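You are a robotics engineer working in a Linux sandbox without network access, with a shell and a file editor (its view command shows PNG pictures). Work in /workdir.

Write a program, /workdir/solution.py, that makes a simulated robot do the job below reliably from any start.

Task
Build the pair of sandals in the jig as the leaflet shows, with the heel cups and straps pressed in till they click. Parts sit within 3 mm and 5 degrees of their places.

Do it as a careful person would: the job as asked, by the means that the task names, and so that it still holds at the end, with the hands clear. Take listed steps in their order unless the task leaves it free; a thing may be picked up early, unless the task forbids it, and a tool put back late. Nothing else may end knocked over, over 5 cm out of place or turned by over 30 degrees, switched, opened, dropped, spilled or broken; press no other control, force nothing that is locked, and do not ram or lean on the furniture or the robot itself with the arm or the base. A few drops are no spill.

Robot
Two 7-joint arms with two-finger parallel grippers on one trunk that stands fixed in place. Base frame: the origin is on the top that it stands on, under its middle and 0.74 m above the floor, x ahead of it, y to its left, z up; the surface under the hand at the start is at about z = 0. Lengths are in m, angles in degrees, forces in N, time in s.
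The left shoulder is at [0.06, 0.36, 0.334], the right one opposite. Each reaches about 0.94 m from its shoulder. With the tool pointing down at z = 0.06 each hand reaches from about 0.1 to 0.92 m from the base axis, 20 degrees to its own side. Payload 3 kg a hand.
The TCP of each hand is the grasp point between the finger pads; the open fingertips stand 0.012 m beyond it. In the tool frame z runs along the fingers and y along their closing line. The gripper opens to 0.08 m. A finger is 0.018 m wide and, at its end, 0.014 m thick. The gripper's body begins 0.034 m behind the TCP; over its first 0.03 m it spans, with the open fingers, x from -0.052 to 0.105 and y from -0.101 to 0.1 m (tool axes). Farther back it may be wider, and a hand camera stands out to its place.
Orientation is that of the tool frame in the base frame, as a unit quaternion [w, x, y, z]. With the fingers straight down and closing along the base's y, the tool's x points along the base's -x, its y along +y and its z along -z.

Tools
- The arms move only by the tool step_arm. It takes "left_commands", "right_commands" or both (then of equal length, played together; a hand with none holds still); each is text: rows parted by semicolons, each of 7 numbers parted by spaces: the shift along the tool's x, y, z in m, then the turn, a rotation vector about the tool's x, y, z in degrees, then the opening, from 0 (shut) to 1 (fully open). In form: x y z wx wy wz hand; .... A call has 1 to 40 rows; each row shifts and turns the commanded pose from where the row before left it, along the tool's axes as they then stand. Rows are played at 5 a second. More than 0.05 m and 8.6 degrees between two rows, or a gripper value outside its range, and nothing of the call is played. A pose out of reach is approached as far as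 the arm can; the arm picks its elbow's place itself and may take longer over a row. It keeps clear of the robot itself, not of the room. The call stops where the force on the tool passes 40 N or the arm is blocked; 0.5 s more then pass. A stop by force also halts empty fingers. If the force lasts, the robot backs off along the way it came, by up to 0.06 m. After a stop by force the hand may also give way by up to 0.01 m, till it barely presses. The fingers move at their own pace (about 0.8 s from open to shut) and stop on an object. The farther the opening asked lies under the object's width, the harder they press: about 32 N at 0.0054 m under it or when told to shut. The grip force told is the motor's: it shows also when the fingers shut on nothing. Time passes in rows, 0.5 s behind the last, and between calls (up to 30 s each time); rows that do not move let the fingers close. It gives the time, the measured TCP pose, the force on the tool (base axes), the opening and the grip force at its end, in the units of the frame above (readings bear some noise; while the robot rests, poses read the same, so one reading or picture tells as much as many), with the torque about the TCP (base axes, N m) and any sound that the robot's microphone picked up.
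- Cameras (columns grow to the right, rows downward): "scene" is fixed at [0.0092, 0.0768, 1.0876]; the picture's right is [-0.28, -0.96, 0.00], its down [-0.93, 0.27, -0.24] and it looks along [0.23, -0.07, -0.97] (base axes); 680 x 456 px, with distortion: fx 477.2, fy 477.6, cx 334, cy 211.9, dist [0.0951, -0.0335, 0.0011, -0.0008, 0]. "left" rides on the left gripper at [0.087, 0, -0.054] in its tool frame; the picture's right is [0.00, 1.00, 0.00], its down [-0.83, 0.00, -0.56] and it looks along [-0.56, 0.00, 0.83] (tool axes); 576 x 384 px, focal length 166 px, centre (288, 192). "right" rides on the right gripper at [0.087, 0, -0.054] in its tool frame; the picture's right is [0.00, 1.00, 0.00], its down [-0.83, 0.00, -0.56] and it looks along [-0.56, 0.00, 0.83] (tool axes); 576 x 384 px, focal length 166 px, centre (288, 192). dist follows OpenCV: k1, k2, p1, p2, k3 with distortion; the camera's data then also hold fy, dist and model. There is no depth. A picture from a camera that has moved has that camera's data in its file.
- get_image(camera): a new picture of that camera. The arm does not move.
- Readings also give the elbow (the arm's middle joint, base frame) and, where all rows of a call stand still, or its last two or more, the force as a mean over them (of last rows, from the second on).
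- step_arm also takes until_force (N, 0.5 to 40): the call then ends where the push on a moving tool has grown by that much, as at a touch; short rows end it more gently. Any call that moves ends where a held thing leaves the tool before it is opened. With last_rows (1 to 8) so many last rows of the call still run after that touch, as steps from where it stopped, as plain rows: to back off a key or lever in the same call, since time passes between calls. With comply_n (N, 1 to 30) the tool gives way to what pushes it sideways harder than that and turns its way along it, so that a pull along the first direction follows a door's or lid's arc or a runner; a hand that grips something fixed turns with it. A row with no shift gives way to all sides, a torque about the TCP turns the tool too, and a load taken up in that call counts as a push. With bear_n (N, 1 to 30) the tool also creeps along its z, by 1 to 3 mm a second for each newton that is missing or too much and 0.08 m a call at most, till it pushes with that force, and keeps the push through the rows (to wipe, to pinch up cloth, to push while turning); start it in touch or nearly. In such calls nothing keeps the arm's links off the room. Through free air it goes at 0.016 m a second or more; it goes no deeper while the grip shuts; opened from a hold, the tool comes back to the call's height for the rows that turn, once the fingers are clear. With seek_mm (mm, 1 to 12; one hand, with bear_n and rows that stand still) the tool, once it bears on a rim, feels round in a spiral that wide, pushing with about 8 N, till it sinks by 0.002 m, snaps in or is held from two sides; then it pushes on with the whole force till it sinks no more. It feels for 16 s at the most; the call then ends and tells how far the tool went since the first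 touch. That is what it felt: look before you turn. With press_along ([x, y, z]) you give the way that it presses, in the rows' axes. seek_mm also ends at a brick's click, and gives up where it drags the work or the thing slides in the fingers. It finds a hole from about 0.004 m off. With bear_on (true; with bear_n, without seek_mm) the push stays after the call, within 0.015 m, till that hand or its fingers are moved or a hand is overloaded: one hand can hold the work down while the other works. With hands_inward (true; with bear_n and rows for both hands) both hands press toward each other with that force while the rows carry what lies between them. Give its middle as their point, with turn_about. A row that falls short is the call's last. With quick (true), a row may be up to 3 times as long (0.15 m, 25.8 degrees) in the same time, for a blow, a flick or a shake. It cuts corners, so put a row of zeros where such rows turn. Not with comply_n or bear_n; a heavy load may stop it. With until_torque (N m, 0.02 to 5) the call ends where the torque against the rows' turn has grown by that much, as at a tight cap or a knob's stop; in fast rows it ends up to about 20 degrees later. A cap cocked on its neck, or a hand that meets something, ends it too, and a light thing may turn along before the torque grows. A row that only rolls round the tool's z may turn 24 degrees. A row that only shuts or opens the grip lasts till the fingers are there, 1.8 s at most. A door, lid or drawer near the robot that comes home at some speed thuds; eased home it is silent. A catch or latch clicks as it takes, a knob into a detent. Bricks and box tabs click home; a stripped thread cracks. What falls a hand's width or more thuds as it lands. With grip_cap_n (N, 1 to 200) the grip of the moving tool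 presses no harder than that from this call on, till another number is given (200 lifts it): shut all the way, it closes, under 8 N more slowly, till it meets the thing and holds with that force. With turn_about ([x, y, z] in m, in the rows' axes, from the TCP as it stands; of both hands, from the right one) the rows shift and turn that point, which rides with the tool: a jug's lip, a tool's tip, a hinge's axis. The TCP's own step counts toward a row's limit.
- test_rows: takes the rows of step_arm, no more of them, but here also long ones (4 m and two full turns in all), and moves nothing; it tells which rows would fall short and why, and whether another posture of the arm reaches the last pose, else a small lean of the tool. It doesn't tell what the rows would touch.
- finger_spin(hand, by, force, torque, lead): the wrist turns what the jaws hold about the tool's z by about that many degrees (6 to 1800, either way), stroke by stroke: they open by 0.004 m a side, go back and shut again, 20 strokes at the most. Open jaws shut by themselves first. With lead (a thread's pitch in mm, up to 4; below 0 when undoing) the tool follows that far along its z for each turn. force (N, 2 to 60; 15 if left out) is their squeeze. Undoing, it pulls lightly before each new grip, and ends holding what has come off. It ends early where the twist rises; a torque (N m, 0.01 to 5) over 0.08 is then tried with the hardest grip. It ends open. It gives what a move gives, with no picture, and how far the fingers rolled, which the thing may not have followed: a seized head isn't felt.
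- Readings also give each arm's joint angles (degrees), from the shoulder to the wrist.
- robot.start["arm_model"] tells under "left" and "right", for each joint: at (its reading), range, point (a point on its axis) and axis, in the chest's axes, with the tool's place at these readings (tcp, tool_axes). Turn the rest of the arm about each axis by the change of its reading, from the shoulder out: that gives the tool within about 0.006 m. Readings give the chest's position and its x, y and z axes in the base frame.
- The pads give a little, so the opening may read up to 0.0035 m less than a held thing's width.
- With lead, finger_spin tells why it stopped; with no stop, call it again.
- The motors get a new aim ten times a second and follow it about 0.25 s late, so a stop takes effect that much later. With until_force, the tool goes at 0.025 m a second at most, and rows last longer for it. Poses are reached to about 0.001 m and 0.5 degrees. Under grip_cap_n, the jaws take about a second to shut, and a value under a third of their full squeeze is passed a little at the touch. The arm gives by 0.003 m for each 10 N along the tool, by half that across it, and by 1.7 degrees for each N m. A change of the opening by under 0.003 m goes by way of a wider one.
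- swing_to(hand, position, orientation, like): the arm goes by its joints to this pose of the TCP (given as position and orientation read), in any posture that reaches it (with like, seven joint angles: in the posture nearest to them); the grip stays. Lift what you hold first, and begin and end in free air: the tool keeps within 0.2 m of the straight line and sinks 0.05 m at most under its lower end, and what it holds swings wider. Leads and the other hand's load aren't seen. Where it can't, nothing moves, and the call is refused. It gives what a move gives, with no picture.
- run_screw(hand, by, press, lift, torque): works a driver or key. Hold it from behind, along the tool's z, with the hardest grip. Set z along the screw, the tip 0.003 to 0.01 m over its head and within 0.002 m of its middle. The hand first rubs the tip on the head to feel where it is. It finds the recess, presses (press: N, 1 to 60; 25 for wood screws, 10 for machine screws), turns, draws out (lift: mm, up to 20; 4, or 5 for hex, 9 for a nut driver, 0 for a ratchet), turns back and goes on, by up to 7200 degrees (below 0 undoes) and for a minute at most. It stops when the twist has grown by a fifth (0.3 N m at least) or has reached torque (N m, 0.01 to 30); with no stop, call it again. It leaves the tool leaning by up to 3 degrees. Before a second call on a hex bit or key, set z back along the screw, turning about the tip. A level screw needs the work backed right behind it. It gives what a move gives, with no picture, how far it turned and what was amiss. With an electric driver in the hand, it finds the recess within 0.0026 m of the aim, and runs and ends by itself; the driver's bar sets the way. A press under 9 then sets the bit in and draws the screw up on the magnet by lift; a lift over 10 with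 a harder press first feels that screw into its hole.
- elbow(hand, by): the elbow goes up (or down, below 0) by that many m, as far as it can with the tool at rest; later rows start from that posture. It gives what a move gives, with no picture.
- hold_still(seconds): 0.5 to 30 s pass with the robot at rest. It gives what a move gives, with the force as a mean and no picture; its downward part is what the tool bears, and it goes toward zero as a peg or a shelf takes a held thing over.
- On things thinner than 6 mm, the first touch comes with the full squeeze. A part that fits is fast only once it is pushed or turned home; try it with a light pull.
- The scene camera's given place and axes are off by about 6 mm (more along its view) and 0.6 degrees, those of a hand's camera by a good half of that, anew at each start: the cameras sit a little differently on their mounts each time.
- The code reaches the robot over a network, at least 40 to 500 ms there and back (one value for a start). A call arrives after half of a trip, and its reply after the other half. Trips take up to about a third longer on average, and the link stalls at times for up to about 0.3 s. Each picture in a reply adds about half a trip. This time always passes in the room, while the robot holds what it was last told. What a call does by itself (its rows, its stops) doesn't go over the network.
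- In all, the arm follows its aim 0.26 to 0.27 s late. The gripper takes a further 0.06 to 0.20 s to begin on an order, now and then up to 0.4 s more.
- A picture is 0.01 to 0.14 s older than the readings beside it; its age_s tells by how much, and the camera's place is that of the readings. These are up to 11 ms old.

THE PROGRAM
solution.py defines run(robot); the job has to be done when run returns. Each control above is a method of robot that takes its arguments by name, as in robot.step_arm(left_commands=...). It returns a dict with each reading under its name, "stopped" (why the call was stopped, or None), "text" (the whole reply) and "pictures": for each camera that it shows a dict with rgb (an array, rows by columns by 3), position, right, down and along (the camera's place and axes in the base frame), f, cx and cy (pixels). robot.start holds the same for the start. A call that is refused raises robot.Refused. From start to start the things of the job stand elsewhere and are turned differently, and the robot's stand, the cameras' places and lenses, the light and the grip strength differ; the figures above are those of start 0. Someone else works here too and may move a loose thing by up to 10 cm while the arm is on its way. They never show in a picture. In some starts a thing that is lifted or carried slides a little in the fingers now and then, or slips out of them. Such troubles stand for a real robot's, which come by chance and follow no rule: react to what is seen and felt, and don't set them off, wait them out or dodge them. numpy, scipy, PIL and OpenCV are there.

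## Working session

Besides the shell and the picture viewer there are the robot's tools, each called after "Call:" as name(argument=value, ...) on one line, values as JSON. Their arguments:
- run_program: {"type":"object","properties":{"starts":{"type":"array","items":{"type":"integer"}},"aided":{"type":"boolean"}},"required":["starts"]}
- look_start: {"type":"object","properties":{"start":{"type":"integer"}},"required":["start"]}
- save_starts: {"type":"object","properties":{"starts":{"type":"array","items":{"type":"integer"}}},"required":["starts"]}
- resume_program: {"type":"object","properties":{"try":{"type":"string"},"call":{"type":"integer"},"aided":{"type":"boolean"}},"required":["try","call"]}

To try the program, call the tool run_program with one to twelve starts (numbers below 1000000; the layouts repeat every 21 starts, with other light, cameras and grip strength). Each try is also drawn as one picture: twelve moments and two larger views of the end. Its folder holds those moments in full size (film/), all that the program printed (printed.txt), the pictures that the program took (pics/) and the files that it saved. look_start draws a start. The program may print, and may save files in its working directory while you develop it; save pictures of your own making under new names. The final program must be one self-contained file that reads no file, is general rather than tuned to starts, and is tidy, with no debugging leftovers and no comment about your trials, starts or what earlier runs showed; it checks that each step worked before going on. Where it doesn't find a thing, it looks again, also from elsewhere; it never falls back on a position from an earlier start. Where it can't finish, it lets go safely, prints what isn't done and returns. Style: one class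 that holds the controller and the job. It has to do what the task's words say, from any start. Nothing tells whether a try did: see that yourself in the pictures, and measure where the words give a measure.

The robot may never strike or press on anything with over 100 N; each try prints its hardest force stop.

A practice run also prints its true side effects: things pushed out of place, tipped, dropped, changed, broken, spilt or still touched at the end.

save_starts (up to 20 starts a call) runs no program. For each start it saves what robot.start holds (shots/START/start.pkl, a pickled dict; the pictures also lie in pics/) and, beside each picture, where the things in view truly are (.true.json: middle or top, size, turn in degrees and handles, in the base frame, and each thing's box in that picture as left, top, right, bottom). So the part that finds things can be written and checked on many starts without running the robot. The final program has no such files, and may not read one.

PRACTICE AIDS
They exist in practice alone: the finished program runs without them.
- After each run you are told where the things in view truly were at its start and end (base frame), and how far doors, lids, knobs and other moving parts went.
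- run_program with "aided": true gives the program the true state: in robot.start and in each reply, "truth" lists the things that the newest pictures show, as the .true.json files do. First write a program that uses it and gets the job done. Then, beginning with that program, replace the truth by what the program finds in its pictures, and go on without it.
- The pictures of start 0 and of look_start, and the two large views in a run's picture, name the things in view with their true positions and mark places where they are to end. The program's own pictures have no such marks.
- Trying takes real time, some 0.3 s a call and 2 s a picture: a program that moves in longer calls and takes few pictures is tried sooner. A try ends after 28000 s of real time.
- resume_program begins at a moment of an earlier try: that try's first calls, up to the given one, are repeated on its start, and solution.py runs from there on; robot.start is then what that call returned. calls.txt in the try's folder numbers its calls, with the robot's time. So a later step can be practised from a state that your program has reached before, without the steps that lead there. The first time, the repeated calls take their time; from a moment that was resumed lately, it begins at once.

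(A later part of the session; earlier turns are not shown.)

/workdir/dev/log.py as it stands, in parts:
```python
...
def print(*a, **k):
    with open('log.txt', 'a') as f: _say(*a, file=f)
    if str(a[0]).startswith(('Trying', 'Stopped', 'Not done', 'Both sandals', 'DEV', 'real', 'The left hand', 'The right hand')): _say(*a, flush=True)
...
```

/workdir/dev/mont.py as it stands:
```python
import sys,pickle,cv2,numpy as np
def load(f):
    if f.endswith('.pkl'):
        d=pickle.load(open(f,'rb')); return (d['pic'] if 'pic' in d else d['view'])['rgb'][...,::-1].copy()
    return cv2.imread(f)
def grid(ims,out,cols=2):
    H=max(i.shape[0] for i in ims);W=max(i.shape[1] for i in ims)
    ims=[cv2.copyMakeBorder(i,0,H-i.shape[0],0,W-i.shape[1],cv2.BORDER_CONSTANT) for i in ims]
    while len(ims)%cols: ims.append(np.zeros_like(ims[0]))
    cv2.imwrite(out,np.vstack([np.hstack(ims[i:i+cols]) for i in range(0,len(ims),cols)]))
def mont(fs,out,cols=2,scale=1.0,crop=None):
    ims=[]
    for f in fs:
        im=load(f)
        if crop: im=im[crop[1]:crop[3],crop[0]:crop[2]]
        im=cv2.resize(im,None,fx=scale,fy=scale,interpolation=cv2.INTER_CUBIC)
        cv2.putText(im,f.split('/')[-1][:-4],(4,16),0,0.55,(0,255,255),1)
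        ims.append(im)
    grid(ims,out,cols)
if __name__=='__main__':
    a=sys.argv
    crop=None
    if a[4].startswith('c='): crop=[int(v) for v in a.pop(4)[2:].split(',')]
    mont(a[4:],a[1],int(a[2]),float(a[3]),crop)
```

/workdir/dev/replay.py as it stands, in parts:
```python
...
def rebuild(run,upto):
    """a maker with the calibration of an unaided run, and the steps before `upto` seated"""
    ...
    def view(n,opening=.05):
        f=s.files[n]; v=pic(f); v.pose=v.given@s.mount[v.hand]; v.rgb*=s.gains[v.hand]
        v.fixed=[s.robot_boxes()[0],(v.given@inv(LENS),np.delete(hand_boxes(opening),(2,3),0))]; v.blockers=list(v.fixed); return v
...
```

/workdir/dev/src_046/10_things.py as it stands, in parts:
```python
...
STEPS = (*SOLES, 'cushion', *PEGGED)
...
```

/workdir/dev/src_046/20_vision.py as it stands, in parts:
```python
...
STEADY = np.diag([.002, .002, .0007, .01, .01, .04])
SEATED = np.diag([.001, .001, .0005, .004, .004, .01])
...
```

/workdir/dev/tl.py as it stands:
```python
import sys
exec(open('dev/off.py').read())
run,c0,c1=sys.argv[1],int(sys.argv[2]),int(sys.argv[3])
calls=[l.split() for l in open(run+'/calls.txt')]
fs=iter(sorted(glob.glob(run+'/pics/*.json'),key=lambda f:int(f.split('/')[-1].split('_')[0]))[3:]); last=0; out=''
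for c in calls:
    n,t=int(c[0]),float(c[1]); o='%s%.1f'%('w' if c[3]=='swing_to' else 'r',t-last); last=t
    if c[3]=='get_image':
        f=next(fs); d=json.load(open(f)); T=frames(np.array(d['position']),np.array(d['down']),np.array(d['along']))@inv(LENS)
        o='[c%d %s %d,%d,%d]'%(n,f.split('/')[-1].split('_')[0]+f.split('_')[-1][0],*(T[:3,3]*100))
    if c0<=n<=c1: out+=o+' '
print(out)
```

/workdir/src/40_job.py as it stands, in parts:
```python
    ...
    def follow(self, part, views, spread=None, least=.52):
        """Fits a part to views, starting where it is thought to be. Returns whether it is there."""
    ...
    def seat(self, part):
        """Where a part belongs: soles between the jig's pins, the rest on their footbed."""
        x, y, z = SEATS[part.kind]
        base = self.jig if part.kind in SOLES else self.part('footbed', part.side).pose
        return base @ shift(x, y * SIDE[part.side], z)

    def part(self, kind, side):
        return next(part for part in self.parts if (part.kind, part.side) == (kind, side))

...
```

Call:
run_program(starts=[42,44,45,48,51,62,64,67,68,70,71,83])

```text
start 42: the program ran to its end; ended at 2218 s after 1455 calls; force stops 0; side effects: none; picture: runs/046_start42/film.png
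truly, at the start (base frame, m): left sandal outsole middle [0.412, 0.265, 0.02], turned 0.0 degrees; left sandal midsole middle [0.412, 0.07, 0.022], turned 0.0 degrees; left sandal footbed middle [0.412, 0.168, 0.02], turned 0.0 degrees; heel cushion middle [0.252, 0.045, 0.021], turned -90.0 degrees; right sandal outsole middle [0.412, -0.486, 0.02], turned 0.0 degrees; right sandal midsole middle [0.412, -0.291, 0.022], turned 0.0 degrees; right sandal footbed middle [0.412, -0.388, 0.02], turned 0.0 degrees; heel cushion middle [0.252, -0.265, 0.021], turned -90.0 degrees; heel cup middle [0.185, 0.177, 0.025], turned -174.0 degrees; instep strap middle [0.166, 0.259, 0.01], turned -131.0 degrees; toe strap middle [0.436, 0.333, 0.023], turned 83.0 degrees; heel cup middle [0.193, -0.343, 0.027], turned 108.0 degrees; instep strap middle [0.193, -0.195, 0.015], turned 0.0 degrees; toe strap middle [0.383, -0.574, 0.023], turned 6.0 degrees; sandal leaflet middle [0.642, -0.105, 0.133], turned -91.0 degrees; sandal jig middle [0.367, -0.11, 0.03], turned -90.0 degrees
truly, at the end (base frame, m): left sandal outsole middle [0.4, -0.359, 0.017], turned -71.0 degrees; left sandal midsole middle [0.4, -0.36, 0.024], turned -71.0 degrees; left sandal footbed middle [0.401, -0.36, 0.031], turned -71.0 degrees; heel cushion middle [0.38, -0.299, 0.035], turned -146.0 degrees; right sandal outsole middle [0.367, -0.163, 0.024], turned 1.0 degrees; right sandal midsole middle [0.367, -0.163, 0.032], turned 1.0 degrees; right sandal footbed middle [0.367, -0.163, 0.039], turned 0.0 degrees; heel cushion middle [0.304, -0.163, 0.04], turned -87.0 degrees; heel cup middle [0.379, -0.297, 0.043], turned -71.0 degrees; instep strap middle [0.409, -0.369, 0.045], turned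 -71.0 degrees; toe strap middle [0.417, -0.409, 0.037], turned 109.0 degrees; heel cup middle [0.301, -0.164, 0.048], turned 1.0 degrees; instep strap middle [0.378, -0.167, 0.053], turned 0.0 degrees; toe strap middle [0.419, -0.161, 0.047], turned -180.0 degrees
s.
Trying again: the place for the instep strap is not where it was.
Trying again: the place for the instep strap is not where it was.
Trying again: the place for the instep strap is not where it was.
Trying again: the place for the instep strap is not where it was.
Trying again: the place for the instep strap is not where it was.
Trying again: the place for the instep strap is not where it was.
Trying again: the place for the instep strap is not where it was.
Trying again: the place for the instep strap is not where it was.
Trying again: the place for the instep strap is not where it was.
Trying again: the right hand finds no place to look from.
Trying again: the place for the instep strap is not where it was.
Trying again: the place for the instep strap is not where it was.
Trying again: the place for the instep strap is not where it was.
Trying again: the place for the instep strap is not where it was.
Trying again: the place for the instep strap is not where it was.
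Trying again: the place for the instep strap is not where it was.
Trying again: the place for the instep strap is not where it was.
Trying again: the place for the instep strap is not where it was.
Trying again: the place for the instep strap is not where it was.
Trying again: the place for the instep strap is not where it was.
Trying again: the place for the instep strap is not where it was.
Trying again: the place for the instep strap is not where it was.
Trying again: the place for the instep strap is not where it was.
Trying again: the place for the instep strap is not where it was.
Trying again: the place for the instep strap is not where it was.
Trying again: the place for the instep strap is not where it was.
Trying again: the place for the instep strap is not where it was.
Trying again: the place for the instep strap is not where it was.
Trying again: the place for the instep strap is not where it was.
Trying again: the place for the instep strap is not where it was.
Trying again: the place for the instep strap is not where it was.
Trying again: the place for the instep strap is not where it was.
Trying again: the place for the instep strap is not where it was.
Trying again: the place for the instep strap is not where it was.
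Trying again: the left instep strap would not go home.
Trying again: negative dimensions are not allowed.
Trying again: negative dimensions are not allowed.
Stopped: negative dimensions are not allowed.
Not done: left cushion, left heel cup, left instep strap.

start 44: the program ran to its end; ended at 1463 s after 730 calls; force stops 0; side effects: none; picture: runs/046_start44/film.png
truly, at the start (base frame, m): left sandal outsole middle [0.412, 0.365, 0.02], turned 0.0 degrees; left sandal midsole middle [0.412, 0.17, 0.022], turned 0.0 degrees; left sandal footbed middle [0.412, 0.268, 0.02], turned 0.0 degrees; heel cushion middle [0.252, 0.145, 0.021], turned -90.0 degrees; right sandal outsole middle [0.412, -0.386, 0.02], turned 0.0 degrees; right sandal midsole middle [0.412, -0.191, 0.022], turned 0.0 degrees; right sandal footbed middle [0.412, -0.288, 0.02], turned 0.0 degrees; heel cushion middle [0.252, -0.165, 0.021], turned -90.0 degrees; heel cup middle [0.212, 0.458, 0.025], turned -114.0 degrees; instep strap middle [0.328, 0.498, 0.01], turned 51.0 degrees; toe strap middle [0.178, 0.378, 0.01], turned -10.0 degrees; sandal leaflet middle [0.643, -0.016, 0.133], turned -91.0 degrees; sandal jig middle [0.367, -0.01, 0.03], turned -90.0 degrees; sandal board middle [0.367, -0.01, 0.015], turned -90.0 degrees
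truly, at the end (base frame, m): left sandal outsole middle [0.367, 0.042, 0.024], turned 0.0 degrees; left sandal midsole middle [0.367, 0.042, 0.032], turned 0.0 degrees; left sandal footbed middle [0.366, 0.042, 0.039], turned 0.0 degrees; heel cushion middle [0.304, 0.042, 0.04], turned -91.0 degrees; right sandal outsole middle [0.367, -0.062, 0.024], turned 0.0 degrees; right sandal midsole middle [0.367, -0.062, 0.032], turned 0.0 degrees; right sandal footbed middle [0.367, -0.062, 0.039], turned 0.0 degrees; heel cushion middle [0.303, -0.062, 0.04], turned -89.0 degrees; heel cup middle [0.301, 0.042, 0.048], turned 0.0 degrees; instep strap middle [0.378, 0.046, 0.053], turned 0.0 degrees; toe strap middle [0.419, 0.041, 0.047], turned 180.0 degrees; heel cup middle [0.301, -0.062, 0.048], turned 0.0 degrees; instep strap middle [0.378, -0.066, 0.053], turned -179.0 degrees; toe strap middle [0.419, -0.061, 0.047], turned -180.0 degrees
Both outsoles are in place.
Both midsoles are in place.
Both footbeds are in place.
Both cushions are in place.
Both heel cups are in place.
Trying again: the right hand finds no place to look from.
Both instep straps are in place.
Trying again: the fingers met something on their way to the toe strap.
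Trying again: the toe strap could not be handed over.
Trying again: the left hand finds no place to look from.
Trying again: the left hand finds no place to look from.
Trying again: the left hand finds no place to look from.
Trying again: the toe strap could not be handed over.
Both toe straps are in place.
Both sandals are built.

start 45: the program ran to its end; ended at 1061 s after 707 calls; force stops 1, the hardest at 40 N; side effects: none; picture: runs/046_start45/film.png
truly, at the start (base frame, m): left sandal outsole middle [0.412, 0.265, 0.02], turned 0.0 degrees; left sandal midsole middle [0.412, 0.07, 0.022], turned 0.0 degrees; left sandal footbed middle [0.412, 0.168, 0.02], turned 0.0 degrees; heel cushion middle [0.252, 0.045, 0.021], turned -90.0 degrees; right sandal outsole middle [0.412, -0.485, 0.02], turned 0.0 degrees; right sandal midsole middle [0.412, -0.29, 0.022], turned 0.0 degrees; right sandal footbed middle [0.412, -0.388, 0.02], turned 0.0 degrees; heel cushion middle [0.252, -0.265, 0.021], turned -90.0 degrees; heel cup middle [0.167, -0.132, 0.025], turned -92.0 degrees; instep strap middle [0.174, -0.032, 0.01], turned 102.0 degrees; toe strap middle [0.199, 0.341, 0.023], turned 157.0 degrees; instep strap middle [0.132, -0.176, 0.01], turned -7.0 degrees; toe strap middle [0.147, -0.451, 0.023], turned 121.0 degrees; sandal leaflet middle [0.637, -0.11, 0.133], turned -90.0 degrees; sandal jig middle [0.367, -0.11, 0.03], turned -90.0 degrees; sandal board middle [0.367, -0.11, 0.015], turned -90.0 degrees
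truly, at the end (base frame, m): left sandal outsole middle [0.367, -0.057, 0.024], turned 0.0 degrees; left sandal midsole middle [0.367, -0.057, 0.032], turned 0.0 degrees; left sandal footbed middle [0.367, -0.057, 0.039], turned 1.0 degrees; right sandal outsole middle [0.367, -0.163, 0.024], turned 0.0 degrees; right sandal midsole middle [0.367, -0.162, 0.032], turned 0.0 degrees; right sandal footbed middle [0.367, -0.163, 0.039], turned 0.0 degrees; heel cup middle [0.3, -0.057, 0.048], turned 1.0 degrees; instep strap middle [0.378, -0.053, 0.053], turned 0.0 degrees; toe strap middle [0.418, -0.058, 0.047], turned -179.0 degrees; heel cup middle [0.301, -0.162, 0.048], turned 0.0 degrees; instep strap middle [0.378, -0.167, 0.053], turned 0.0 degrees; toe strap middle [0.419, -0.161, 0.047], turned 0.0 degrees
Both outsoles are in place.
Both midsoles are in place.
Both footbeds are in place.
Both cushions are in place.
Both heel cups are in place.
Both instep straps are in place.
Trying again: the toe strap could not be handed over.
Trying again: the toe strap is not where it was.
Both toe straps are in place.
Both sandals are built.

start 48: the program ran to its end; ended at 3934 s after 1995 calls; force stops 1, the hardest at 44 N; side effects: none; picture: runs/046_start48/film.png
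truly, at the start (base frame, m): left sandal outsole middle [0.412, 0.365, 0.02], turned 0.0 degrees; left sandal midsole middle [0.412, 0.17, 0.022], turned 0.0 degrees; left sandal footbed middle [0.412, 0.268, 0.02], turned 0.0 degrees; heel cushion middle [0.252, 0.145, 0.021], turned -90.0 degrees; right sandal outsole middle [0.412, -0.385, 0.02], turned 0.0 degrees; right sandal midsole middle [0.412, -0.19, 0.022], turned 0.0 degrees; right sandal footbed middle [0.412, -0.288, 0.02], turned 0.0 degrees; heel cushion middle [0.252, -0.165, 0.021], turned -90.0 degrees; heel cup middle [0.186, 0.309, 0.025], turned -50.0 degrees; instep strap middle [0.202, 0.019, 0.03], turned 178.0 degrees; toe strap middle [0.185, 0.146, 0.024], turned -131.0 degrees; heel cup middle [0.182, -0.176, 0.025], turned -149.0 degrees; instep strap middle [0.325, -0.489, 0.01], turned 105.0 degrees; sandal leaflet middle [0.637, -0.01, 0.133], turned -90.0 degrees; sandal jig middle [0.367, -0.01, 0.03], turned -90.0 degrees; sandal board middle [0.367, -0.01, 0.015], turned -90.0 degrees
truly, at the end (base frame, m): left sandal outsole middle [0.4, -0.336, 0.02], turned -32.0 degrees; left sandal midsole middle [0.4, -0.335, 0.028], turned -32.0 degrees; left sandal footbed middle [0.4, -0.335, 0.035], turned -32.0 degrees; heel cushion middle [0.407, -0.218, 0.013], turned 144.0 degrees; right sandal outsole middle [0.356, -0.037, 0.024], turned 8.0 degrees; right sandal midsole middle [0.356, -0.037, 0.032], turned 8.0 degrees; right sandal footbed middle [0.356, -0.037, 0.039], turned 8.0 degrees; heel cushion middle [0.292, -0.045, 0.04], turned -83.0 degrees; heel cup middle [0.343, -0.301, 0.044], turned -32.0 degrees; instep strap middle [0.411, -0.338, 0.049], turned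 147.0 degrees; toe strap middle [0.443, -0.364, 0.043], turned -33.0 degrees; heel cup middle [0.29, -0.046, 0.048], turned 8.0 degrees; instep strap middle [0.367, -0.04, 0.053], turned 7.0 degrees; toe strap middle [0.407, -0.029, 0.047], turned 8.0 degrees
ing again: the place for the instep strap is not where it was.
Trying again: the place for the instep strap is not where it was.
Trying again: the place for the instep strap is not where it was.
Trying again: the place for the instep strap is not where it was.
Trying again: the place for the instep strap is not where it was.
Trying again: the place for the instep strap is not where it was.
Trying again: the instep strap has moved in the fingers.
Trying again: the cushion could not be handed over.
Trying again: the cushion could not be handed over.
Trying again: the cushion could not be handed over.
Trying again: the cushion could not be handed over.
Trying again: the cushion could not be handed over.
Trying again: the place for the instep strap is not where it was.
Trying again: the place for the instep strap is not where it was.
Trying again: the place for the instep strap is not where it was.
Trying again: the place for the instep strap is not where it was.
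Trying again: the place for the instep strap is not where it was.
Trying again: the place for the instep strap is not where it was.
Trying again: the place for the instep strap is not where it was.
Trying again: the place for the instep strap is not where it was.
Trying again: the place for the instep strap is not where it was.
Trying again: the cushion could not be handed over.
Trying again: the cushion could not be handed over.
Trying again: the cushion could not be handed over.
Trying again: the fingers met something on their way to the cushion.
Trying again: the fingers met something on their way to the cushion.
Trying again: the cushion could not be handed over.
Trying again: the place for the instep strap is not where it was.
Trying again: the place for the instep strap is not where it was.
Trying again: the place for the instep strap is not where it was.
Trying again: the place for the instep strap is not where it was.
Trying again: the place for the instep strap is not where it was.
Trying again: the place for the instep strap is not where it was.
Trying again: the place for the instep strap is not where it was.
Trying again: the place for the instep strap is not where it was.
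Trying again: the place for the instep strap is not where it was.
Trying again: the left cushion would not go home.
Trying again: negative dimensions are not allowed.
Trying again: negative dimensions are not allowed.
Stopped: negative dimensions are not allowed.
Not done: left cushion, left heel cup, left instep strap.

start 51: the program ran to its end; ended at 1031 s after 720 calls; force stops 0; side effects: none; picture: runs/046_start51/film.png
truly, at the start (base frame, m): left sandal outsole middle [0.412, 0.315, 0.02], turned 0.0 degrees; left sandal midsole middle [0.412, 0.12, 0.022], turned 0.0 degrees; left sandal footbed middle [0.412, 0.218, 0.02], turned 0.0 degrees; heel cushion middle [0.252, 0.095, 0.021], turned -90.0 degrees; right sandal outsole middle [0.412, -0.436, 0.02], turned 0.0 degrees; right sandal midsole middle [0.412, -0.241, 0.022], turned 0.0 degrees; right sandal footbed middle [0.412, -0.338, 0.02], turned 0.0 degrees; heel cushion middle [0.252, -0.215, 0.021], turned -90.0 degrees; heel cup middle [0.153, 0.001, 0.02], turned 78.0 degrees; instep strap middle [0.17, 0.272, 0.01], turned -101.0 degrees; toe strap middle [0.229, 0.397, 0.011], turned 76.0 degrees; heel cup middle [0.173, -0.043, 0.025], turned 146.0 degrees; instep strap middle [0.169, -0.172, 0.01], turned -86.0 degrees; toe strap middle [0.285, -0.478, 0.029], turned -180.0 degrees; sandal leaflet middle [0.644, -0.036, 0.133], turned -91.0 degrees; sandal jig middle [0.367, -0.06, 0.03], turned -90.0 degrees
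truly, at the end (base frame, m): left sandal outsole middle [0.367, -0.007, 0.024], turned 0.0 degrees; left sandal midsole middle [0.367, -0.008, 0.032], turned 0.0 degrees; left sandal footbed middle [0.367, -0.007, 0.039], turned 0.0 degrees; heel cushion middle [0.304, -0.007, 0.04], turned -92.0 degrees; right sandal outsole middle [0.366, -0.113, 0.024], turned 0.0 degrees; right sandal midsole middle [0.366, -0.112, 0.032], turned 0.0 degrees; right sandal footbed middle [0.366, -0.112, 0.039], turned 0.0 degrees; heel cushion middle [0.304, -0.112, 0.04], turned -87.0 degrees; heel cup middle [0.301, -0.007, 0.048], turned 0.0 degrees; instep strap middle [0.379, -0.003, 0.053], turned -1.0 degrees; toe strap middle [0.419, -0.008, 0.047], turned 180.0 degrees; heel cup middle [0.3, -0.112, 0.048], turned 0.0 degrees; instep strap middle [0.377, -0.117, 0.053], turned 0.0 degrees; toe strap middle [0.418, -0.111, 0.047], turned 0.0 degrees
Both outsoles are in place.
Trying again: the midsole slipped out of the right hand.
Both midsoles are in place.
Both footbeds are in place.
Both cushions are in place.
Both heel cups are in place.
Both instep straps are in place.
Trying again: the left arm found no way to its goal.
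Both toe straps are in place.
Both sandals are built.

start 62: the program ran to its end; ended at 1170 s after 720 calls; force stops 0; side effects: none; picture: runs/046_start62/film.png
truly, at the start (base frame, m): left sandal outsole middle [0.412, 0.315, 0.02], turned 0.0 degrees; left sandal midsole middle [0.412, 0.12, 0.022], turned 0.0 degrees; left sandal footbed middle [0.412, 0.218, 0.02], turned 0.0 degrees; heel cushion middle [0.252, 0.095, 0.021], turned -90.0 degrees; right sandal outsole middle [0.412, -0.435, 0.02], turned 0.0 degrees; right sandal midsole middle [0.412, -0.24, 0.022], turned 0.0 degrees; right sandal footbed middle [0.412, -0.338, 0.02], turned 0.0 degrees; heel cushion middle [0.252, -0.215, 0.021], turned -90.0 degrees; heel cup middle [0.171, 0.269, 0.025], turned 147.0 degrees; instep strap middle [0.178, 0.13, 0.011], turned -2.0 degrees; toe strap middle [0.172, 0.367, 0.023], turned -161.0 degrees; heel cup middle [0.195, -0.39, 0.02], turned 180.0 degrees; instep strap middle [0.161, -0.126, 0.01], turned -56.0 degrees; toe strap middle [0.418, -0.511, 0.023], turned 113.0 degrees; sandal leaflet middle [0.642, -0.063, 0.133], turned -90.0 degrees
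truly, at the end (base frame, m): left sandal outsole middle [0.367, -0.007, 0.024], turned 0.0 degrees; left sandal midsole middle [0.367, -0.007, 0.032], turned 0.0 degrees; left sandal footbed middle [0.367, -0.007, 0.039], turned 0.0 degrees; heel cushion middle [0.303, -0.007, 0.04], turned -69.0 degrees; right sandal outsole middle [0.367, -0.112, 0.024], turned 1.0 degrees; right sandal midsole middle [0.367, -0.112, 0.032], turned 0.0 degrees; right sandal footbed middle [0.368, -0.112, 0.039], turned 0.0 degrees; heel cushion middle [0.305, -0.112, 0.04], turned -90.0 degrees; heel cup middle [0.3, -0.008, 0.048], turned -1.0 degrees; instep strap middle [0.378, -0.003, 0.053], turned -1.0 degrees; toe strap middle [0.419, -0.008, 0.047], turned 0.0 degrees; heel cup middle [0.301, -0.112, 0.048], turned 1.0 degrees; instep strap middle [0.378, -0.116, 0.053], turned -179.0 degrees; toe strap middle [0.419, -0.11, 0.047], turned 0.0 degrees
Both outsoles are in place.
Both midsoles are in place.
Both footbeds are in place.
Trying again: the cushion has turned in the fingers.
Both cushions are in place.
Both heel cups are in place.
Both instep straps are in place.
Trying again: the toe strap could not be handed over.
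Both toe straps are in place.
Both sandals are built.

start 64: the program ran to its end; ended at 1159 s after 665 calls; force stops 0; side effects: none; picture: runs/046_start64/film.png
truly, at the start (base frame, m): left sandal outsole middle [0.412, 0.365, 0.02], turned 0.0 degrees; left sandal midsole middle [0.412, 0.17, 0.022], turned 0.0 degrees; left sandal footbed middle [0.412, 0.268, 0.02], turned 0.0 degrees; heel cushion middle [0.252, 0.145, 0.021], turned -90.0 degrees; right sandal outsole middle [0.412, -0.385, 0.02], turned 0.0 degrees; right sandal midsole middle [0.412, -0.19, 0.022], turned 0.0 degrees; right sandal footbed middle [0.412, -0.288, 0.02], turned 0.0 degrees; heel cushion middle [0.252, -0.165, 0.021], turned -90.0 degrees; heel cup middle [0.184, 0.213, 0.025], turned -31.0 degrees; instep strap middle [0.198, 0.008, 0.016], turned 0.0 degrees; toe strap middle [0.255, 0.473, 0.023], turned -15.0 degrees; heel cup middle [0.209, -0.477, 0.025], turned -113.0 degrees; instep strap middle [0.181, -0.099, 0.01], turned -92.0 degrees; toe strap middle [0.191, -0.347, 0.023], turned 175.0 degrees; sandal leaflet middle [0.639, -0.002, 0.133], turned -91.0 degrees; sandal jig middle [0.367, -0.01, 0.03], turned -90.0 degrees
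truly, at the end (base frame, m): left sandal outsole middle [0.367, 0.043, 0.024], turned -1.0 degrees; left sandal midsole middle [0.367, 0.043, 0.032], turned 0.0 degrees; left sandal footbed middle [0.367, 0.042, 0.039], turned -1.0 degrees; heel cushion middle [0.304, 0.042, 0.04], turned -109.0 degrees; right sandal outsole middle [0.367, -0.063, 0.024], turned 1.0 degrees; right sandal midsole middle [0.368, -0.063, 0.032], turned 0.0 degrees; right sandal footbed middle [0.368, -0.062, 0.039], turned 0.0 degrees; heel cushion middle [0.305, -0.063, 0.04], turned -89.0 degrees; heel cup middle [0.301, 0.043, 0.048], turned -1.0 degrees; instep strap middle [0.378, 0.046, 0.053], turned 0.0 degrees; toe strap middle [0.419, 0.041, 0.047], turned 180.0 degrees; heel cup middle [0.301, -0.063, 0.048], turned 1.0 degrees; instep strap middle [0.378, -0.067, 0.053], turned 1.0 degrees; toe strap middle [0.419, -0.061, 0.047], turned -179.0 degrees
Both outsoles are in place.
Both midsoles are in place.
Both footbeds are in place.
Both cushions are in place.
Both heel cups are in place.
Both instep straps are in place.
Both toe straps are in place.
Both sandals are built.

start 67: the program ran to its end; ended at 928 s after 648 calls; force stops 0; side effects: none; picture: runs/046_start67/film.png
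truly, at the start (base frame, m): left sandal outsole middle [0.412, 0.465, 0.02], turned 0.0 degrees; left sandal midsole middle [0.412, 0.27, 0.022], turned 0.0 degrees; left sandal footbed middle [0.412, 0.368, 0.02], turned 0.0 degrees; heel cushion middle [0.252, 0.245, 0.021], turned -90.0 degrees; right sandal outsole middle [0.412, -0.285, 0.02], turned 0.0 degrees; right sandal midsole middle [0.412, -0.09, 0.022], turned 0.0 degrees; right sandal footbed middle [0.412, -0.188, 0.02], turned 0.0 degrees; heel cushion middle [0.252, -0.065, 0.021], turned -90.0 degrees; heel cup middle [0.157, 0.452, 0.025], turned 48.0 degrees; instep strap middle [0.389, 0.545, 0.03], turned -133.0 degrees; toe strap middle [0.185, 0.204, 0.015], turned -11.0 degrees; heel cup middle [0.377, -0.368, 0.025], turned -151.0 degrees; instep strap middle [0.183, -0.209, 0.03], turned 83.0 degrees; toe strap middle [0.172, -0.286, 0.023], turned -32.0 degrees
truly, at the end (base frame, m): left sandal outsole middle [0.368, 0.142, 0.024], turned 0.0 degrees; left sandal midsole middle [0.368, 0.142, 0.032], turned 0.0 degrees; left sandal footbed middle [0.368, 0.142, 0.039], turned 0.0 degrees; heel cushion middle [0.305, 0.141, 0.04], turned -91.0 degrees; right sandal outsole middle [0.367, 0.038, 0.024], turned 0.0 degrees; right sandal midsole middle [0.367, 0.038, 0.032], turned 0.0 degrees; right sandal footbed middle [0.367, 0.038, 0.039], turned 0.0 degrees; heel cushion middle [0.304, 0.039, 0.04], turned -87.0 degrees; heel cup middle [0.301, 0.142, 0.048], turned 0.0 degrees; instep strap middle [0.379, 0.146, 0.053], turned -1.0 degrees; toe strap middle [0.419, 0.141, 0.047], turned 0.0 degrees; heel cup middle [0.3, 0.039, 0.048], turned 0.0 degrees; instep strap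 middle [0.378, 0.034, 0.053], turned 0.0 degrees; toe strap middle [0.419, 0.039, 0.047], turned 180.0 degrees
Both outsoles are in place.
Both midsoles are in place.
Both footbeds are in place.
Trying again: the cushion has turned in the fingers.
Both cushions are in place.
Both heel cups are in place.
Both instep straps are in place.
Trying again: the toe strap could not be handed over.
Both toe straps are in place.
Both sandals are built.

start 68: the program ran to its end; ended at 1126 s after 738 calls; force stops 0; side effects: none; picture: runs/046_start68/film.png
truly, at the start (base frame, m): left sandal outsole middle [0.412, 0.465, 0.02], turned 0.0 degrees; left sandal midsole middle [0.412, 0.27, 0.022], turned 0.0 degrees; left sandal footbed middle [0.412, 0.368, 0.02], turned 0.0 degrees; heel cushion middle [0.252, 0.245, 0.021], turned -90.0 degrees; right sandal outsole middle [0.412, -0.286, 0.02], turned 0.0 degrees; right sandal midsole middle [0.412, -0.091, 0.022], turned 0.0 degrees; right sandal footbed middle [0.412, -0.188, 0.02], turned 0.0 degrees; heel cushion middle [0.252, -0.065, 0.021], turned -90.0 degrees; heel cup middle [0.184, 0.092, 0.025], turned 62.0 degrees; instep strap middle [0.306, 0.534, 0.015], turned 116.0 degrees; toe strap middle [0.17, 0.495, 0.01], turned -155.0 degrees; heel cup middle [0.315, -0.395, 0.025], turned -159.0 degrees; instep strap middle [0.132, -0.135, 0.01], turned -30.0 degrees; toe strap middle [0.195, -0.019, 0.016], turned 0.0 degrees; sandal leaflet middle [0.64, 0.068, 0.133], turned -91.0 degrees; sandal jig middle [0.367, 0.09, 0.03], turned -90.0 degrees
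truly, at the end (base frame, m): left sandal outsole middle [0.367, 0.142, 0.024], turned 0.0 degrees; left sandal midsole middle [0.367, 0.142, 0.032], turned 0.0 degrees; left sandal footbed middle [0.367, 0.142, 0.039], turned 0.0 degrees; heel cushion middle [0.303, 0.141, 0.04], turned -90.0 degrees; right sandal outsole middle [0.367, 0.038, 0.024], turned 0.0 degrees; right sandal midsole middle [0.367, 0.038, 0.032], turned 0.0 degrees; right sandal footbed middle [0.367, 0.038, 0.039], turned 0.0 degrees; heel cushion middle [0.304, 0.039, 0.04], turned -76.0 degrees; heel cup middle [0.301, 0.141, 0.048], turned -1.0 degrees; instep strap middle [0.378, 0.146, 0.053], turned 179.0 degrees; toe strap middle [0.419, 0.14, 0.047], turned -179.0 degrees; heel cup middle [0.3, 0.039, 0.048], turned 0.0 degrees; instep strap middle [0.378, 0.034, 0.053], turned 0.0 degrees; toe strap middle [0.419, 0.039, 0.047], turned 0.0 degrees
Both outsoles are in place.
Both midsoles are in place.
Trying again: the footbed slipped out of the left hand.
Both footbeds are in place.
Trying again: the fingers did not shut on the cushion as they should.
Both cushions are in place.
Both heel cups are in place.
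Both instep straps are in place.
Trying again: the toe strap could not be handed over.
Both toe straps are in place.
Both sandals are built.

start 70: the program ran to its end; ended at 1118 s after 716 calls; force stops 0; side effects: none; picture: runs/046_start70/film.png
truly, at the start (base frame, m): left sandal outsole middle [0.412, 0.315, 0.02], turned 0.0 degrees; left sandal midsole middle [0.412, 0.12, 0.022], turned 0.0 degrees; left sandal footbed middle [0.412, 0.218, 0.02], turned 0.0 degrees; heel cushion middle [0.252, 0.095, 0.021], turned -90.0 degrees; right sandal outsole middle [0.412, -0.435, 0.02], turned 0.0 degrees; right sandal midsole middle [0.412, -0.24, 0.022], turned 0.0 degrees; right sandal footbed middle [0.412, -0.338, 0.02], turned 0.0 degrees; heel cushion middle [0.252, -0.215, 0.021], turned -90.0 degrees; heel cup middle [0.162, 0.07, 0.025], turned 133.0 degrees; instep strap middle [0.172, 0.202, 0.01], turned -32.0 degrees; heel cup middle [0.465, -0.517, 0.025], turned 12.0 degrees; instep strap middle [0.147, -0.139, 0.01], turned -51.0 degrees; toe strap middle [0.18, -0.481, 0.011], turned 35.0 degrees; sandal leaflet middle [0.643, -0.078, 0.133], turned -90.0 degrees; sandal jig middle [0.367, -0.06, 0.03], turned -90.0 degrees; sandal board middle [0.367, -0.06, 0.015], turned -90.0 degrees
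truly, at the end (base frame, m): left sandal outsole middle [0.367, -0.007, 0.024], turned 0.0 degrees; left sandal midsole middle [0.367, -0.008, 0.032], turned 0.0 degrees; left sandal footbed middle [0.367, -0.008, 0.039], turned 0.0 degrees; heel cushion middle [0.304, -0.008, 0.04], turned -152.0 degrees; right sandal outsole middle [0.367, -0.113, 0.024], turned 0.0 degrees; right sandal midsole middle [0.367, -0.113, 0.032], turned 0.0 degrees; right sandal footbed middle [0.367, -0.113, 0.039], turned 0.0 degrees; heel cushion middle [0.303, -0.113, 0.04], turned -89.0 degrees; heel cup middle [0.3, -0.007, 0.048], turned -1.0 degrees; instep strap middle [0.378, -0.004, 0.053], turned 0.0 degrees; toe strap middle [0.419, -0.009, 0.047], turned 180.0 degrees; heel cup middle [0.301, -0.113, 0.048], turned 0.0 degrees; instep strap middle [0.378, -0.117, 0.053], turned 0.0 degrees; toe strap middle [0.419, -0.112, 0.047], turned -180.0 degrees
Both outsoles are in place.
Both midsoles are in place.
Both footbeds are in place.
Both cushions are in place.
Both heel cups are in place.
Both instep straps are in place.
Trying again: the left hand finds no place to look from.
Trying again: the left hand finds no place to look from.
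Trying again: the left hand finds no place to look from.
Both toe straps are in place.
Both sandals are built.

start 71: the program ran to its end; ended at 880 s after 645 calls; force stops 0; side effects: none; picture: runs/046_start71/film.png
truly, at the start (base frame, m): left sandal outsole middle [0.412, 0.365, 0.02], turned 0.0 degrees; left sandal midsole middle [0.412, 0.17, 0.022], turned 0.0 degrees; left sandal footbed middle [0.412, 0.268, 0.02], turned 0.0 degrees; heel cushion middle [0.252, 0.145, 0.021], turned -90.0 degrees; right sandal outsole middle [0.412, -0.386, 0.02], turned 0.0 degrees; right sandal midsole middle [0.412, -0.191, 0.022], turned 0.0 degrees; right sandal footbed middle [0.412, -0.288, 0.02], turned 0.0 degrees; heel cushion middle [0.252, -0.165, 0.021], turned -90.0 degrees; heel cup middle [0.169, -0.01, 0.025], turned -167.0 degrees; instep strap middle [0.174, 0.193, 0.01], turned -74.0 degrees; toe strap middle [0.243, 0.427, 0.023], turned 93.0 degrees; heel cup middle [0.188, -0.289, 0.025], turned 19.0 degrees; instep strap middle [0.189, -0.147, 0.03], turned -130.0 degrees; toe strap middle [0.242, -0.484, 0.023], turned 118.0 degrees; sandal leaflet middle [0.637, -0.01, 0.133], turned -90.0 degrees; sandal jig middle [0.367, -0.01, 0.03], turned -90.0 degrees
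truly, at the end (base frame, m): left sandal outsole middle [0.368, 0.041, 0.024], turned 0.0 degrees; left sandal midsole middle [0.368, 0.041, 0.032], turned 0.0 degrees; left sandal footbed middle [0.368, 0.041, 0.039], turned 0.0 degrees; heel cushion middle [0.304, 0.041, 0.04], turned -88.0 degrees; right sandal outsole middle [0.368, -0.063, 0.024], turned 0.0 degrees; right sandal midsole middle [0.368, -0.063, 0.032], turned 0.0 degrees; right sandal footbed middle [0.368, -0.063, 0.039], turned 0.0 degrees; heel cushion middle [0.305, -0.063, 0.04], turned -111.0 degrees; heel cup middle [0.302, 0.041, 0.048], turned -1.0 degrees; instep strap middle [0.379, 0.045, 0.053], turned -1.0 degrees; toe strap middle [0.42, 0.04, 0.047], turned 180.0 degrees; heel cup middle [0.302, -0.063, 0.048], turned 2.0 degrees; instep strap middle [0.379, -0.067, 0.053], turned 179.0 degrees; toe strap middle [0.42, -0.062, 0.047], turned -180.0 degrees
Both outsoles are in place.
Both midsoles are in place.
Both footbeds are in place.
Both cushions are in place.
Both heel cups are in place.
Both instep straps are in place.
Trying again: the left hand finds no place to look from.
Both toe straps are in place.
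Both sandals are built.

start 83: the program ran to its end; ended at 928 s after 657 calls; force stops 0; side effects: none; picture: runs/046_start83/film.png
truly, at the start (base frame, m): left sandal outsole middle [0.412, 0.315, 0.02], turned 0.0 degrees; left sandal midsole middle [0.412, 0.12, 0.022], turned 0.0 degrees; left sandal footbed middle [0.412, 0.218, 0.02], turned 0.0 degrees; heel cushion middle [0.252, 0.095, 0.021], turned -90.0 degrees; right sandal outsole middle [0.412, -0.435, 0.02], turned 0.0 degrees; right sandal midsole middle [0.412, -0.24, 0.022], turned 0.0 degrees; right sandal footbed middle [0.412, -0.338, 0.02], turned 0.0 degrees; heel cushion middle [0.252, -0.215, 0.021], turned -90.0 degrees; heel cup middle [0.171, 0.269, 0.025], turned 147.0 degrees; instep strap middle [0.178, 0.13, 0.011], turned -2.0 degrees; toe strap middle [0.172, 0.367, 0.023], turned -161.0 degrees; heel cup middle [0.195, -0.39, 0.02], turned 180.0 degrees; instep strap middle [0.161, -0.126, 0.01], turned -56.0 degrees; toe strap middle [0.418, -0.511, 0.023], turned 113.0 degrees; sandal leaflet middle [0.642, -0.063, 0.133], turned -90.0 degrees; sandal jig middle [0.367, -0.06, 0.03], turned -90.0 degrees
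truly, at the end (base frame, m): left sandal outsole middle [0.366, -0.007, 0.024], turned 0.0 degrees; left sandal midsole middle [0.366, -0.007, 0.032], turned 0.0 degrees; left sandal footbed middle [0.366, -0.007, 0.039], turned 0.0 degrees; heel cushion middle [0.303, -0.007, 0.04], turned -90.0 degrees; right sandal outsole middle [0.366, -0.112, 0.024], turned 0.0 degrees; right sandal midsole middle [0.367, -0.112, 0.032], turned 0.0 degrees; right sandal footbed middle [0.366, -0.112, 0.039], turned 0.0 degrees; heel cushion middle [0.303, -0.113, 0.04], turned -87.0 degrees; heel cup middle [0.3, -0.008, 0.048], turned -1.0 degrees; instep strap middle [0.378, -0.004, 0.053], turned 179.0 degrees; toe strap middle [0.418, -0.009, 0.047], turned 0.0 degrees; heel cup middle [0.3, -0.112, 0.048], turned 0.0 degrees; instep strap middle [0.378, -0.116, 0.053], turned 0.0 degrees; toe strap middle [0.418, -0.111, 0.047], turned -180.0 degrees
Both outsoles are in place.
Both midsoles are in place.
Both footbeds are in place.
Both cushions are in place.
Both heel cups are in place.
Both instep straps are in place.
Trying again: the toe strap could not be handed over.
Both toe straps are in place.
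Both sandals are built.
```

```bash
cd /workdir; export OMP_NUM_THREADS=1 OPENBLAS_NUM_THREADS=1; for n in 42 48; do head -14 runs/046_start$n/printed.txt | cut -c1-140; python3 dev/tl.py runs/046_start$n 590 790 | sed 's/[wr][0-9.]* //g' | cut -c1-1900; done; ls runs/046_start45/film | tail -3; cat runs/046_start45/printed.txt | wc -l
```

```text
Both outsoles are in place.
Both midsoles are in place.
Both footbeds are in place.
Both cushions are in place.
Both heel cups are in place.
Both instep straps are in place.
Both toe straps are in place.
Trying again: the place for the instep strap is not where it was.
Trying again: the place for the instep strap is not where it was.
Trying again: the place for the instep strap is not where it was.
Trying again: the place for the instep strap is not where it was.
Trying again: the place for the instep strap is not where it was.
Trying again: the place for the instep strap is not where it was.
Trying again: the place for the instep strap is not where it was.
[c591 643l 36,-6,14] [c593 645l 34,-4,14] [c595 647l 32,-6,14] [c598 650l 37,-5,11] [c604 656l 37,-5,14] [c607 65942,-18,15] [c608 660l 37,-5,12] [c609 66142,-18,15] [c613 66539,-14,13] [c615 66842,-8,15] [c621 67435,-18,17] [c622 675l 37,-5,12] [c623 67635,-18,17] [c627 68044,-9,12] [c629 68237,-13,15] [c637 69033,-17,15] [c638 691l 37,-5,12] [c639 69233,-17,15] [c644 69740,-11,13] [c646 70043,-21,13] [c653 707l 43,8,11] [c655 709l 43,7,12] [c661 71540,13,11] [c667 72140,13,14] [c673 727l 38,6,11] [c674 728l 38,6,11] [c675 72938,-5,11] [c682 737l 41,-11,16] [c684 739l 35,-21,12] [c691 746l 40,8,13] [c692 747l 40,8,13] [c693 74837,-5,11] [c698 753l 45,-4,10] [c700 755l 38,-18,14] [c706 761l 40,8,11] [c707 762l 40,8,11] [c708 76338,-5,11] [c712 768l 45,-2,11] [c714 770l 43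,-15,12] [c722 77842,-37,13] [c725 78143,-35,13] [c732 788l 40,-35,11] [c738 794l 40,-35,13] [c743 80043,-16,13] [c744 801l 37,-5,12] [c745 80243,-16,13] [c749 80642,-9,14] [c751 80844,-19,13] [c756 81345,-16,17] [c757 814l 37,-5,12] [c758 81545,-16,17] [c762 81943,-15,11] [c764 82139,-4,13] [c769 82638,-17,15] [c770 827l 37,-5,12] [c771 82838,-17,15] [c775 83241,-8,13] [c777 83443,-14,14] [c784 842l 47,9,12] [c786 844l 43,0,13] [c789 847l 40,10,11] 
Both outsoles are in place.
Both midsoles are in place.
Both footbeds are in place.
Both cushions are in place.
Both heel cups are in place.
Both instep straps are in place.
Trying again: the left hand finds no place to look from.
Trying again: the left hand finds no place to look from.
Trying again: the left hand finds no place to look from.
Trying again: the right arm did not get where it was sent (stopped (right hand): the force on the tool passed its limit at 44 N (the reading
Trying again: the fingers did not shut on the toe strap as they should.
Trying again: the place for the toe strap is not where it was.
Both toe straps are in place.
Trying again: the cushion could not be handed over.
[c593 64916,16,7] [c597 65319,6,15] [c599 655l 31,9,14] [c603 659l 23,8,15] [c604 66019,6,15] [c617 67739,7,19] [c619 679l 42,10,28] [c624 684l 35,12,24] [c625 68539,7,19] [c631 691l 35,8,24] [c640 70039,-18,13] [c641 701l 41,0,9] [c642 70239,-18,13] [c646 70738,-5,13] [c648 70941,0,13] [c656 71731,-8,18] [c657 718l 39,3,9] [c658 71931,-8,18] [c660 721l 39,3,7] [c661 72231,-8,18] [c665 726l 39,2,10] [c666 72731,-8,18] [c674 735l 39,7,12] [c675 73631,-8,18] [c679 740l 40,4,11] [c681 742l 36,3,12] [c683 744l 43,7,13] [c685 747l 30,3,12] [c687 749l 30,4,11] [c689 751l 36,2,11] [c695 75732,1,6] [c701 76332,1,9] [c709 77142,-20,9] [c712 77438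,-20,10] [c716 77940,-22,5] [c722 78540,-22,8] [c729 79243,-21,9] [c731 79441,-21,10] [c735 79840,-25,5] [c741 80440,-25,8] [c748 81244,-24,9] [c750 81438,-23,9] [c754 81840,-25,5] [c761 82540,-25,8] [c768 83241,-29,9] [c771 83541,-26,10] [c775 84040,-27,5] [c781 84640,-27,8] [c787 85244,-33,9] [c790 85541,-31,10] 
09_793s.png
10_927s.png
11_1061s.png
10
```

View /workdir/runs/046_start45/film.png

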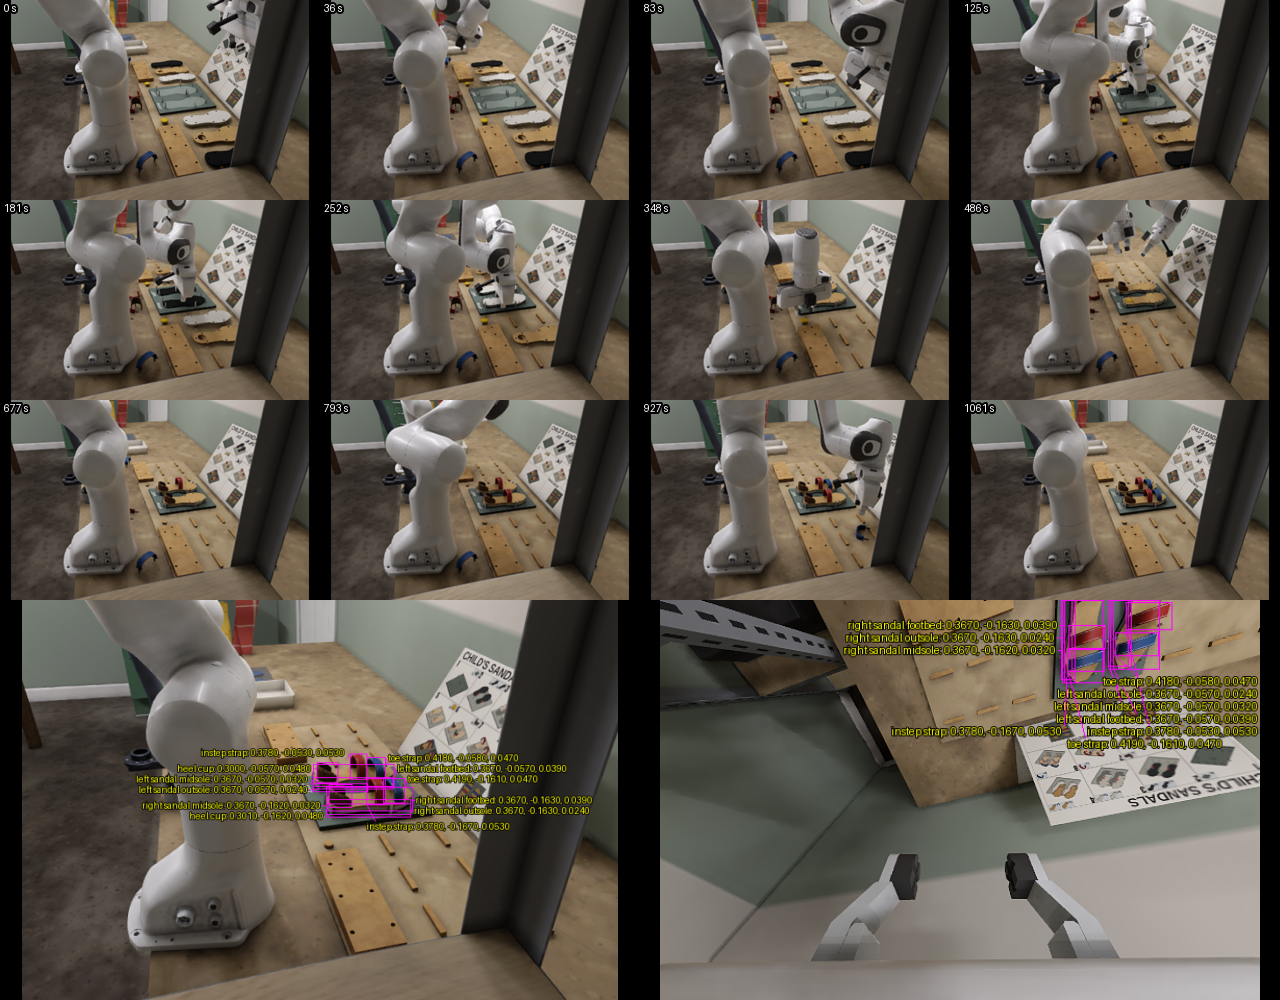

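```bash
cd /workdir; A=runs/046_start42/pics; B=runs/046_start48/pics; python3 dev/mont.py v/a.png 4 .68 $(ls $A/*.png | awk -F'[/_]' '$5>=636 && $5<=656' | tail -6) $(ls runs/046_start45/pics/*.png | tail -4 | sed -n '1p;4p') $B/701_left.png $B/709_right.png $B/740_left.png $B/744_left.png; export OMP_NUM_THREADS=1 OPENBLAS_NUM_THREADS=1; cat > /tmp/r.py <<'EOF'
exec(open('dev/replay.py').read())
s=rebuild('runs/046_start42','toe strap')
for p in s.parts: p.pose=s.seat(p); p.known=p.sure=p.pressed=True
ns=[n for n in sorted(s.files) if n<=650][-5:]; print(ns)
vs=[s.view(n) for n in ns]
s.follow(s.part('footbed','left'),vs[:3],SEATED,.5)
for k in STEPS[3:]: s.follow(s.part(k,'left'),vs[:3],STEADY,.45)
print(STEADY,SEATED)
EOF
timeout 60 python3 /tmp/r.py
```

```text
jig 0.92 [ 0.37 -0.11  0.   -0.    0.   -0.  ] 
[639, 643, 645, 647, 650]
fit left footbed 0.67 moved 2.36 [ 0.88 -1.19 -0.01 -0.07 -0.02  0.59]
fit left cushion 0.76 moved 2.47 [-0.48 -0.58 -0.11  0.08 -0.   -0.57]
fit left heel cup 0.72 moved 3.44 [ 0.76 -0.58 -0.12  0.12  0.01  0.72]
fit left instep strap 0.72 moved 1.58 [-0.44  0.12  0.42 -0.36  0.37  0.36]
fit left toe strap 0.78 moved 1.34 [ 0.2   0.99  0.4   0.09  0.09 -0.35]
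[[0.   0.   0.   0.   0.   0.  ]
 [0.   0.   0.   0.   0.   0.  ]
 [0.   0.   0.   0.   0.   0.  ]
 [0.   0.   0.   0.01 0.   0.  ]
 [0.   0.   0.   0.   0.01 0.  ]
 [0.   0.   0.   0.   0.   0.04]] [[0.   0.   0.   0.   0.   0.  ]
 [0.   0.   0.   0.   0.   0.  ]
 [0.   0.   0.   0.   0.   0.  ]
 [0.   0.   0.   0.   0.   0.  ]
 [0.   0.   0.   0.   0.   0.  ]
 [0.   0.   0.   0.   0.   0.01]]
```

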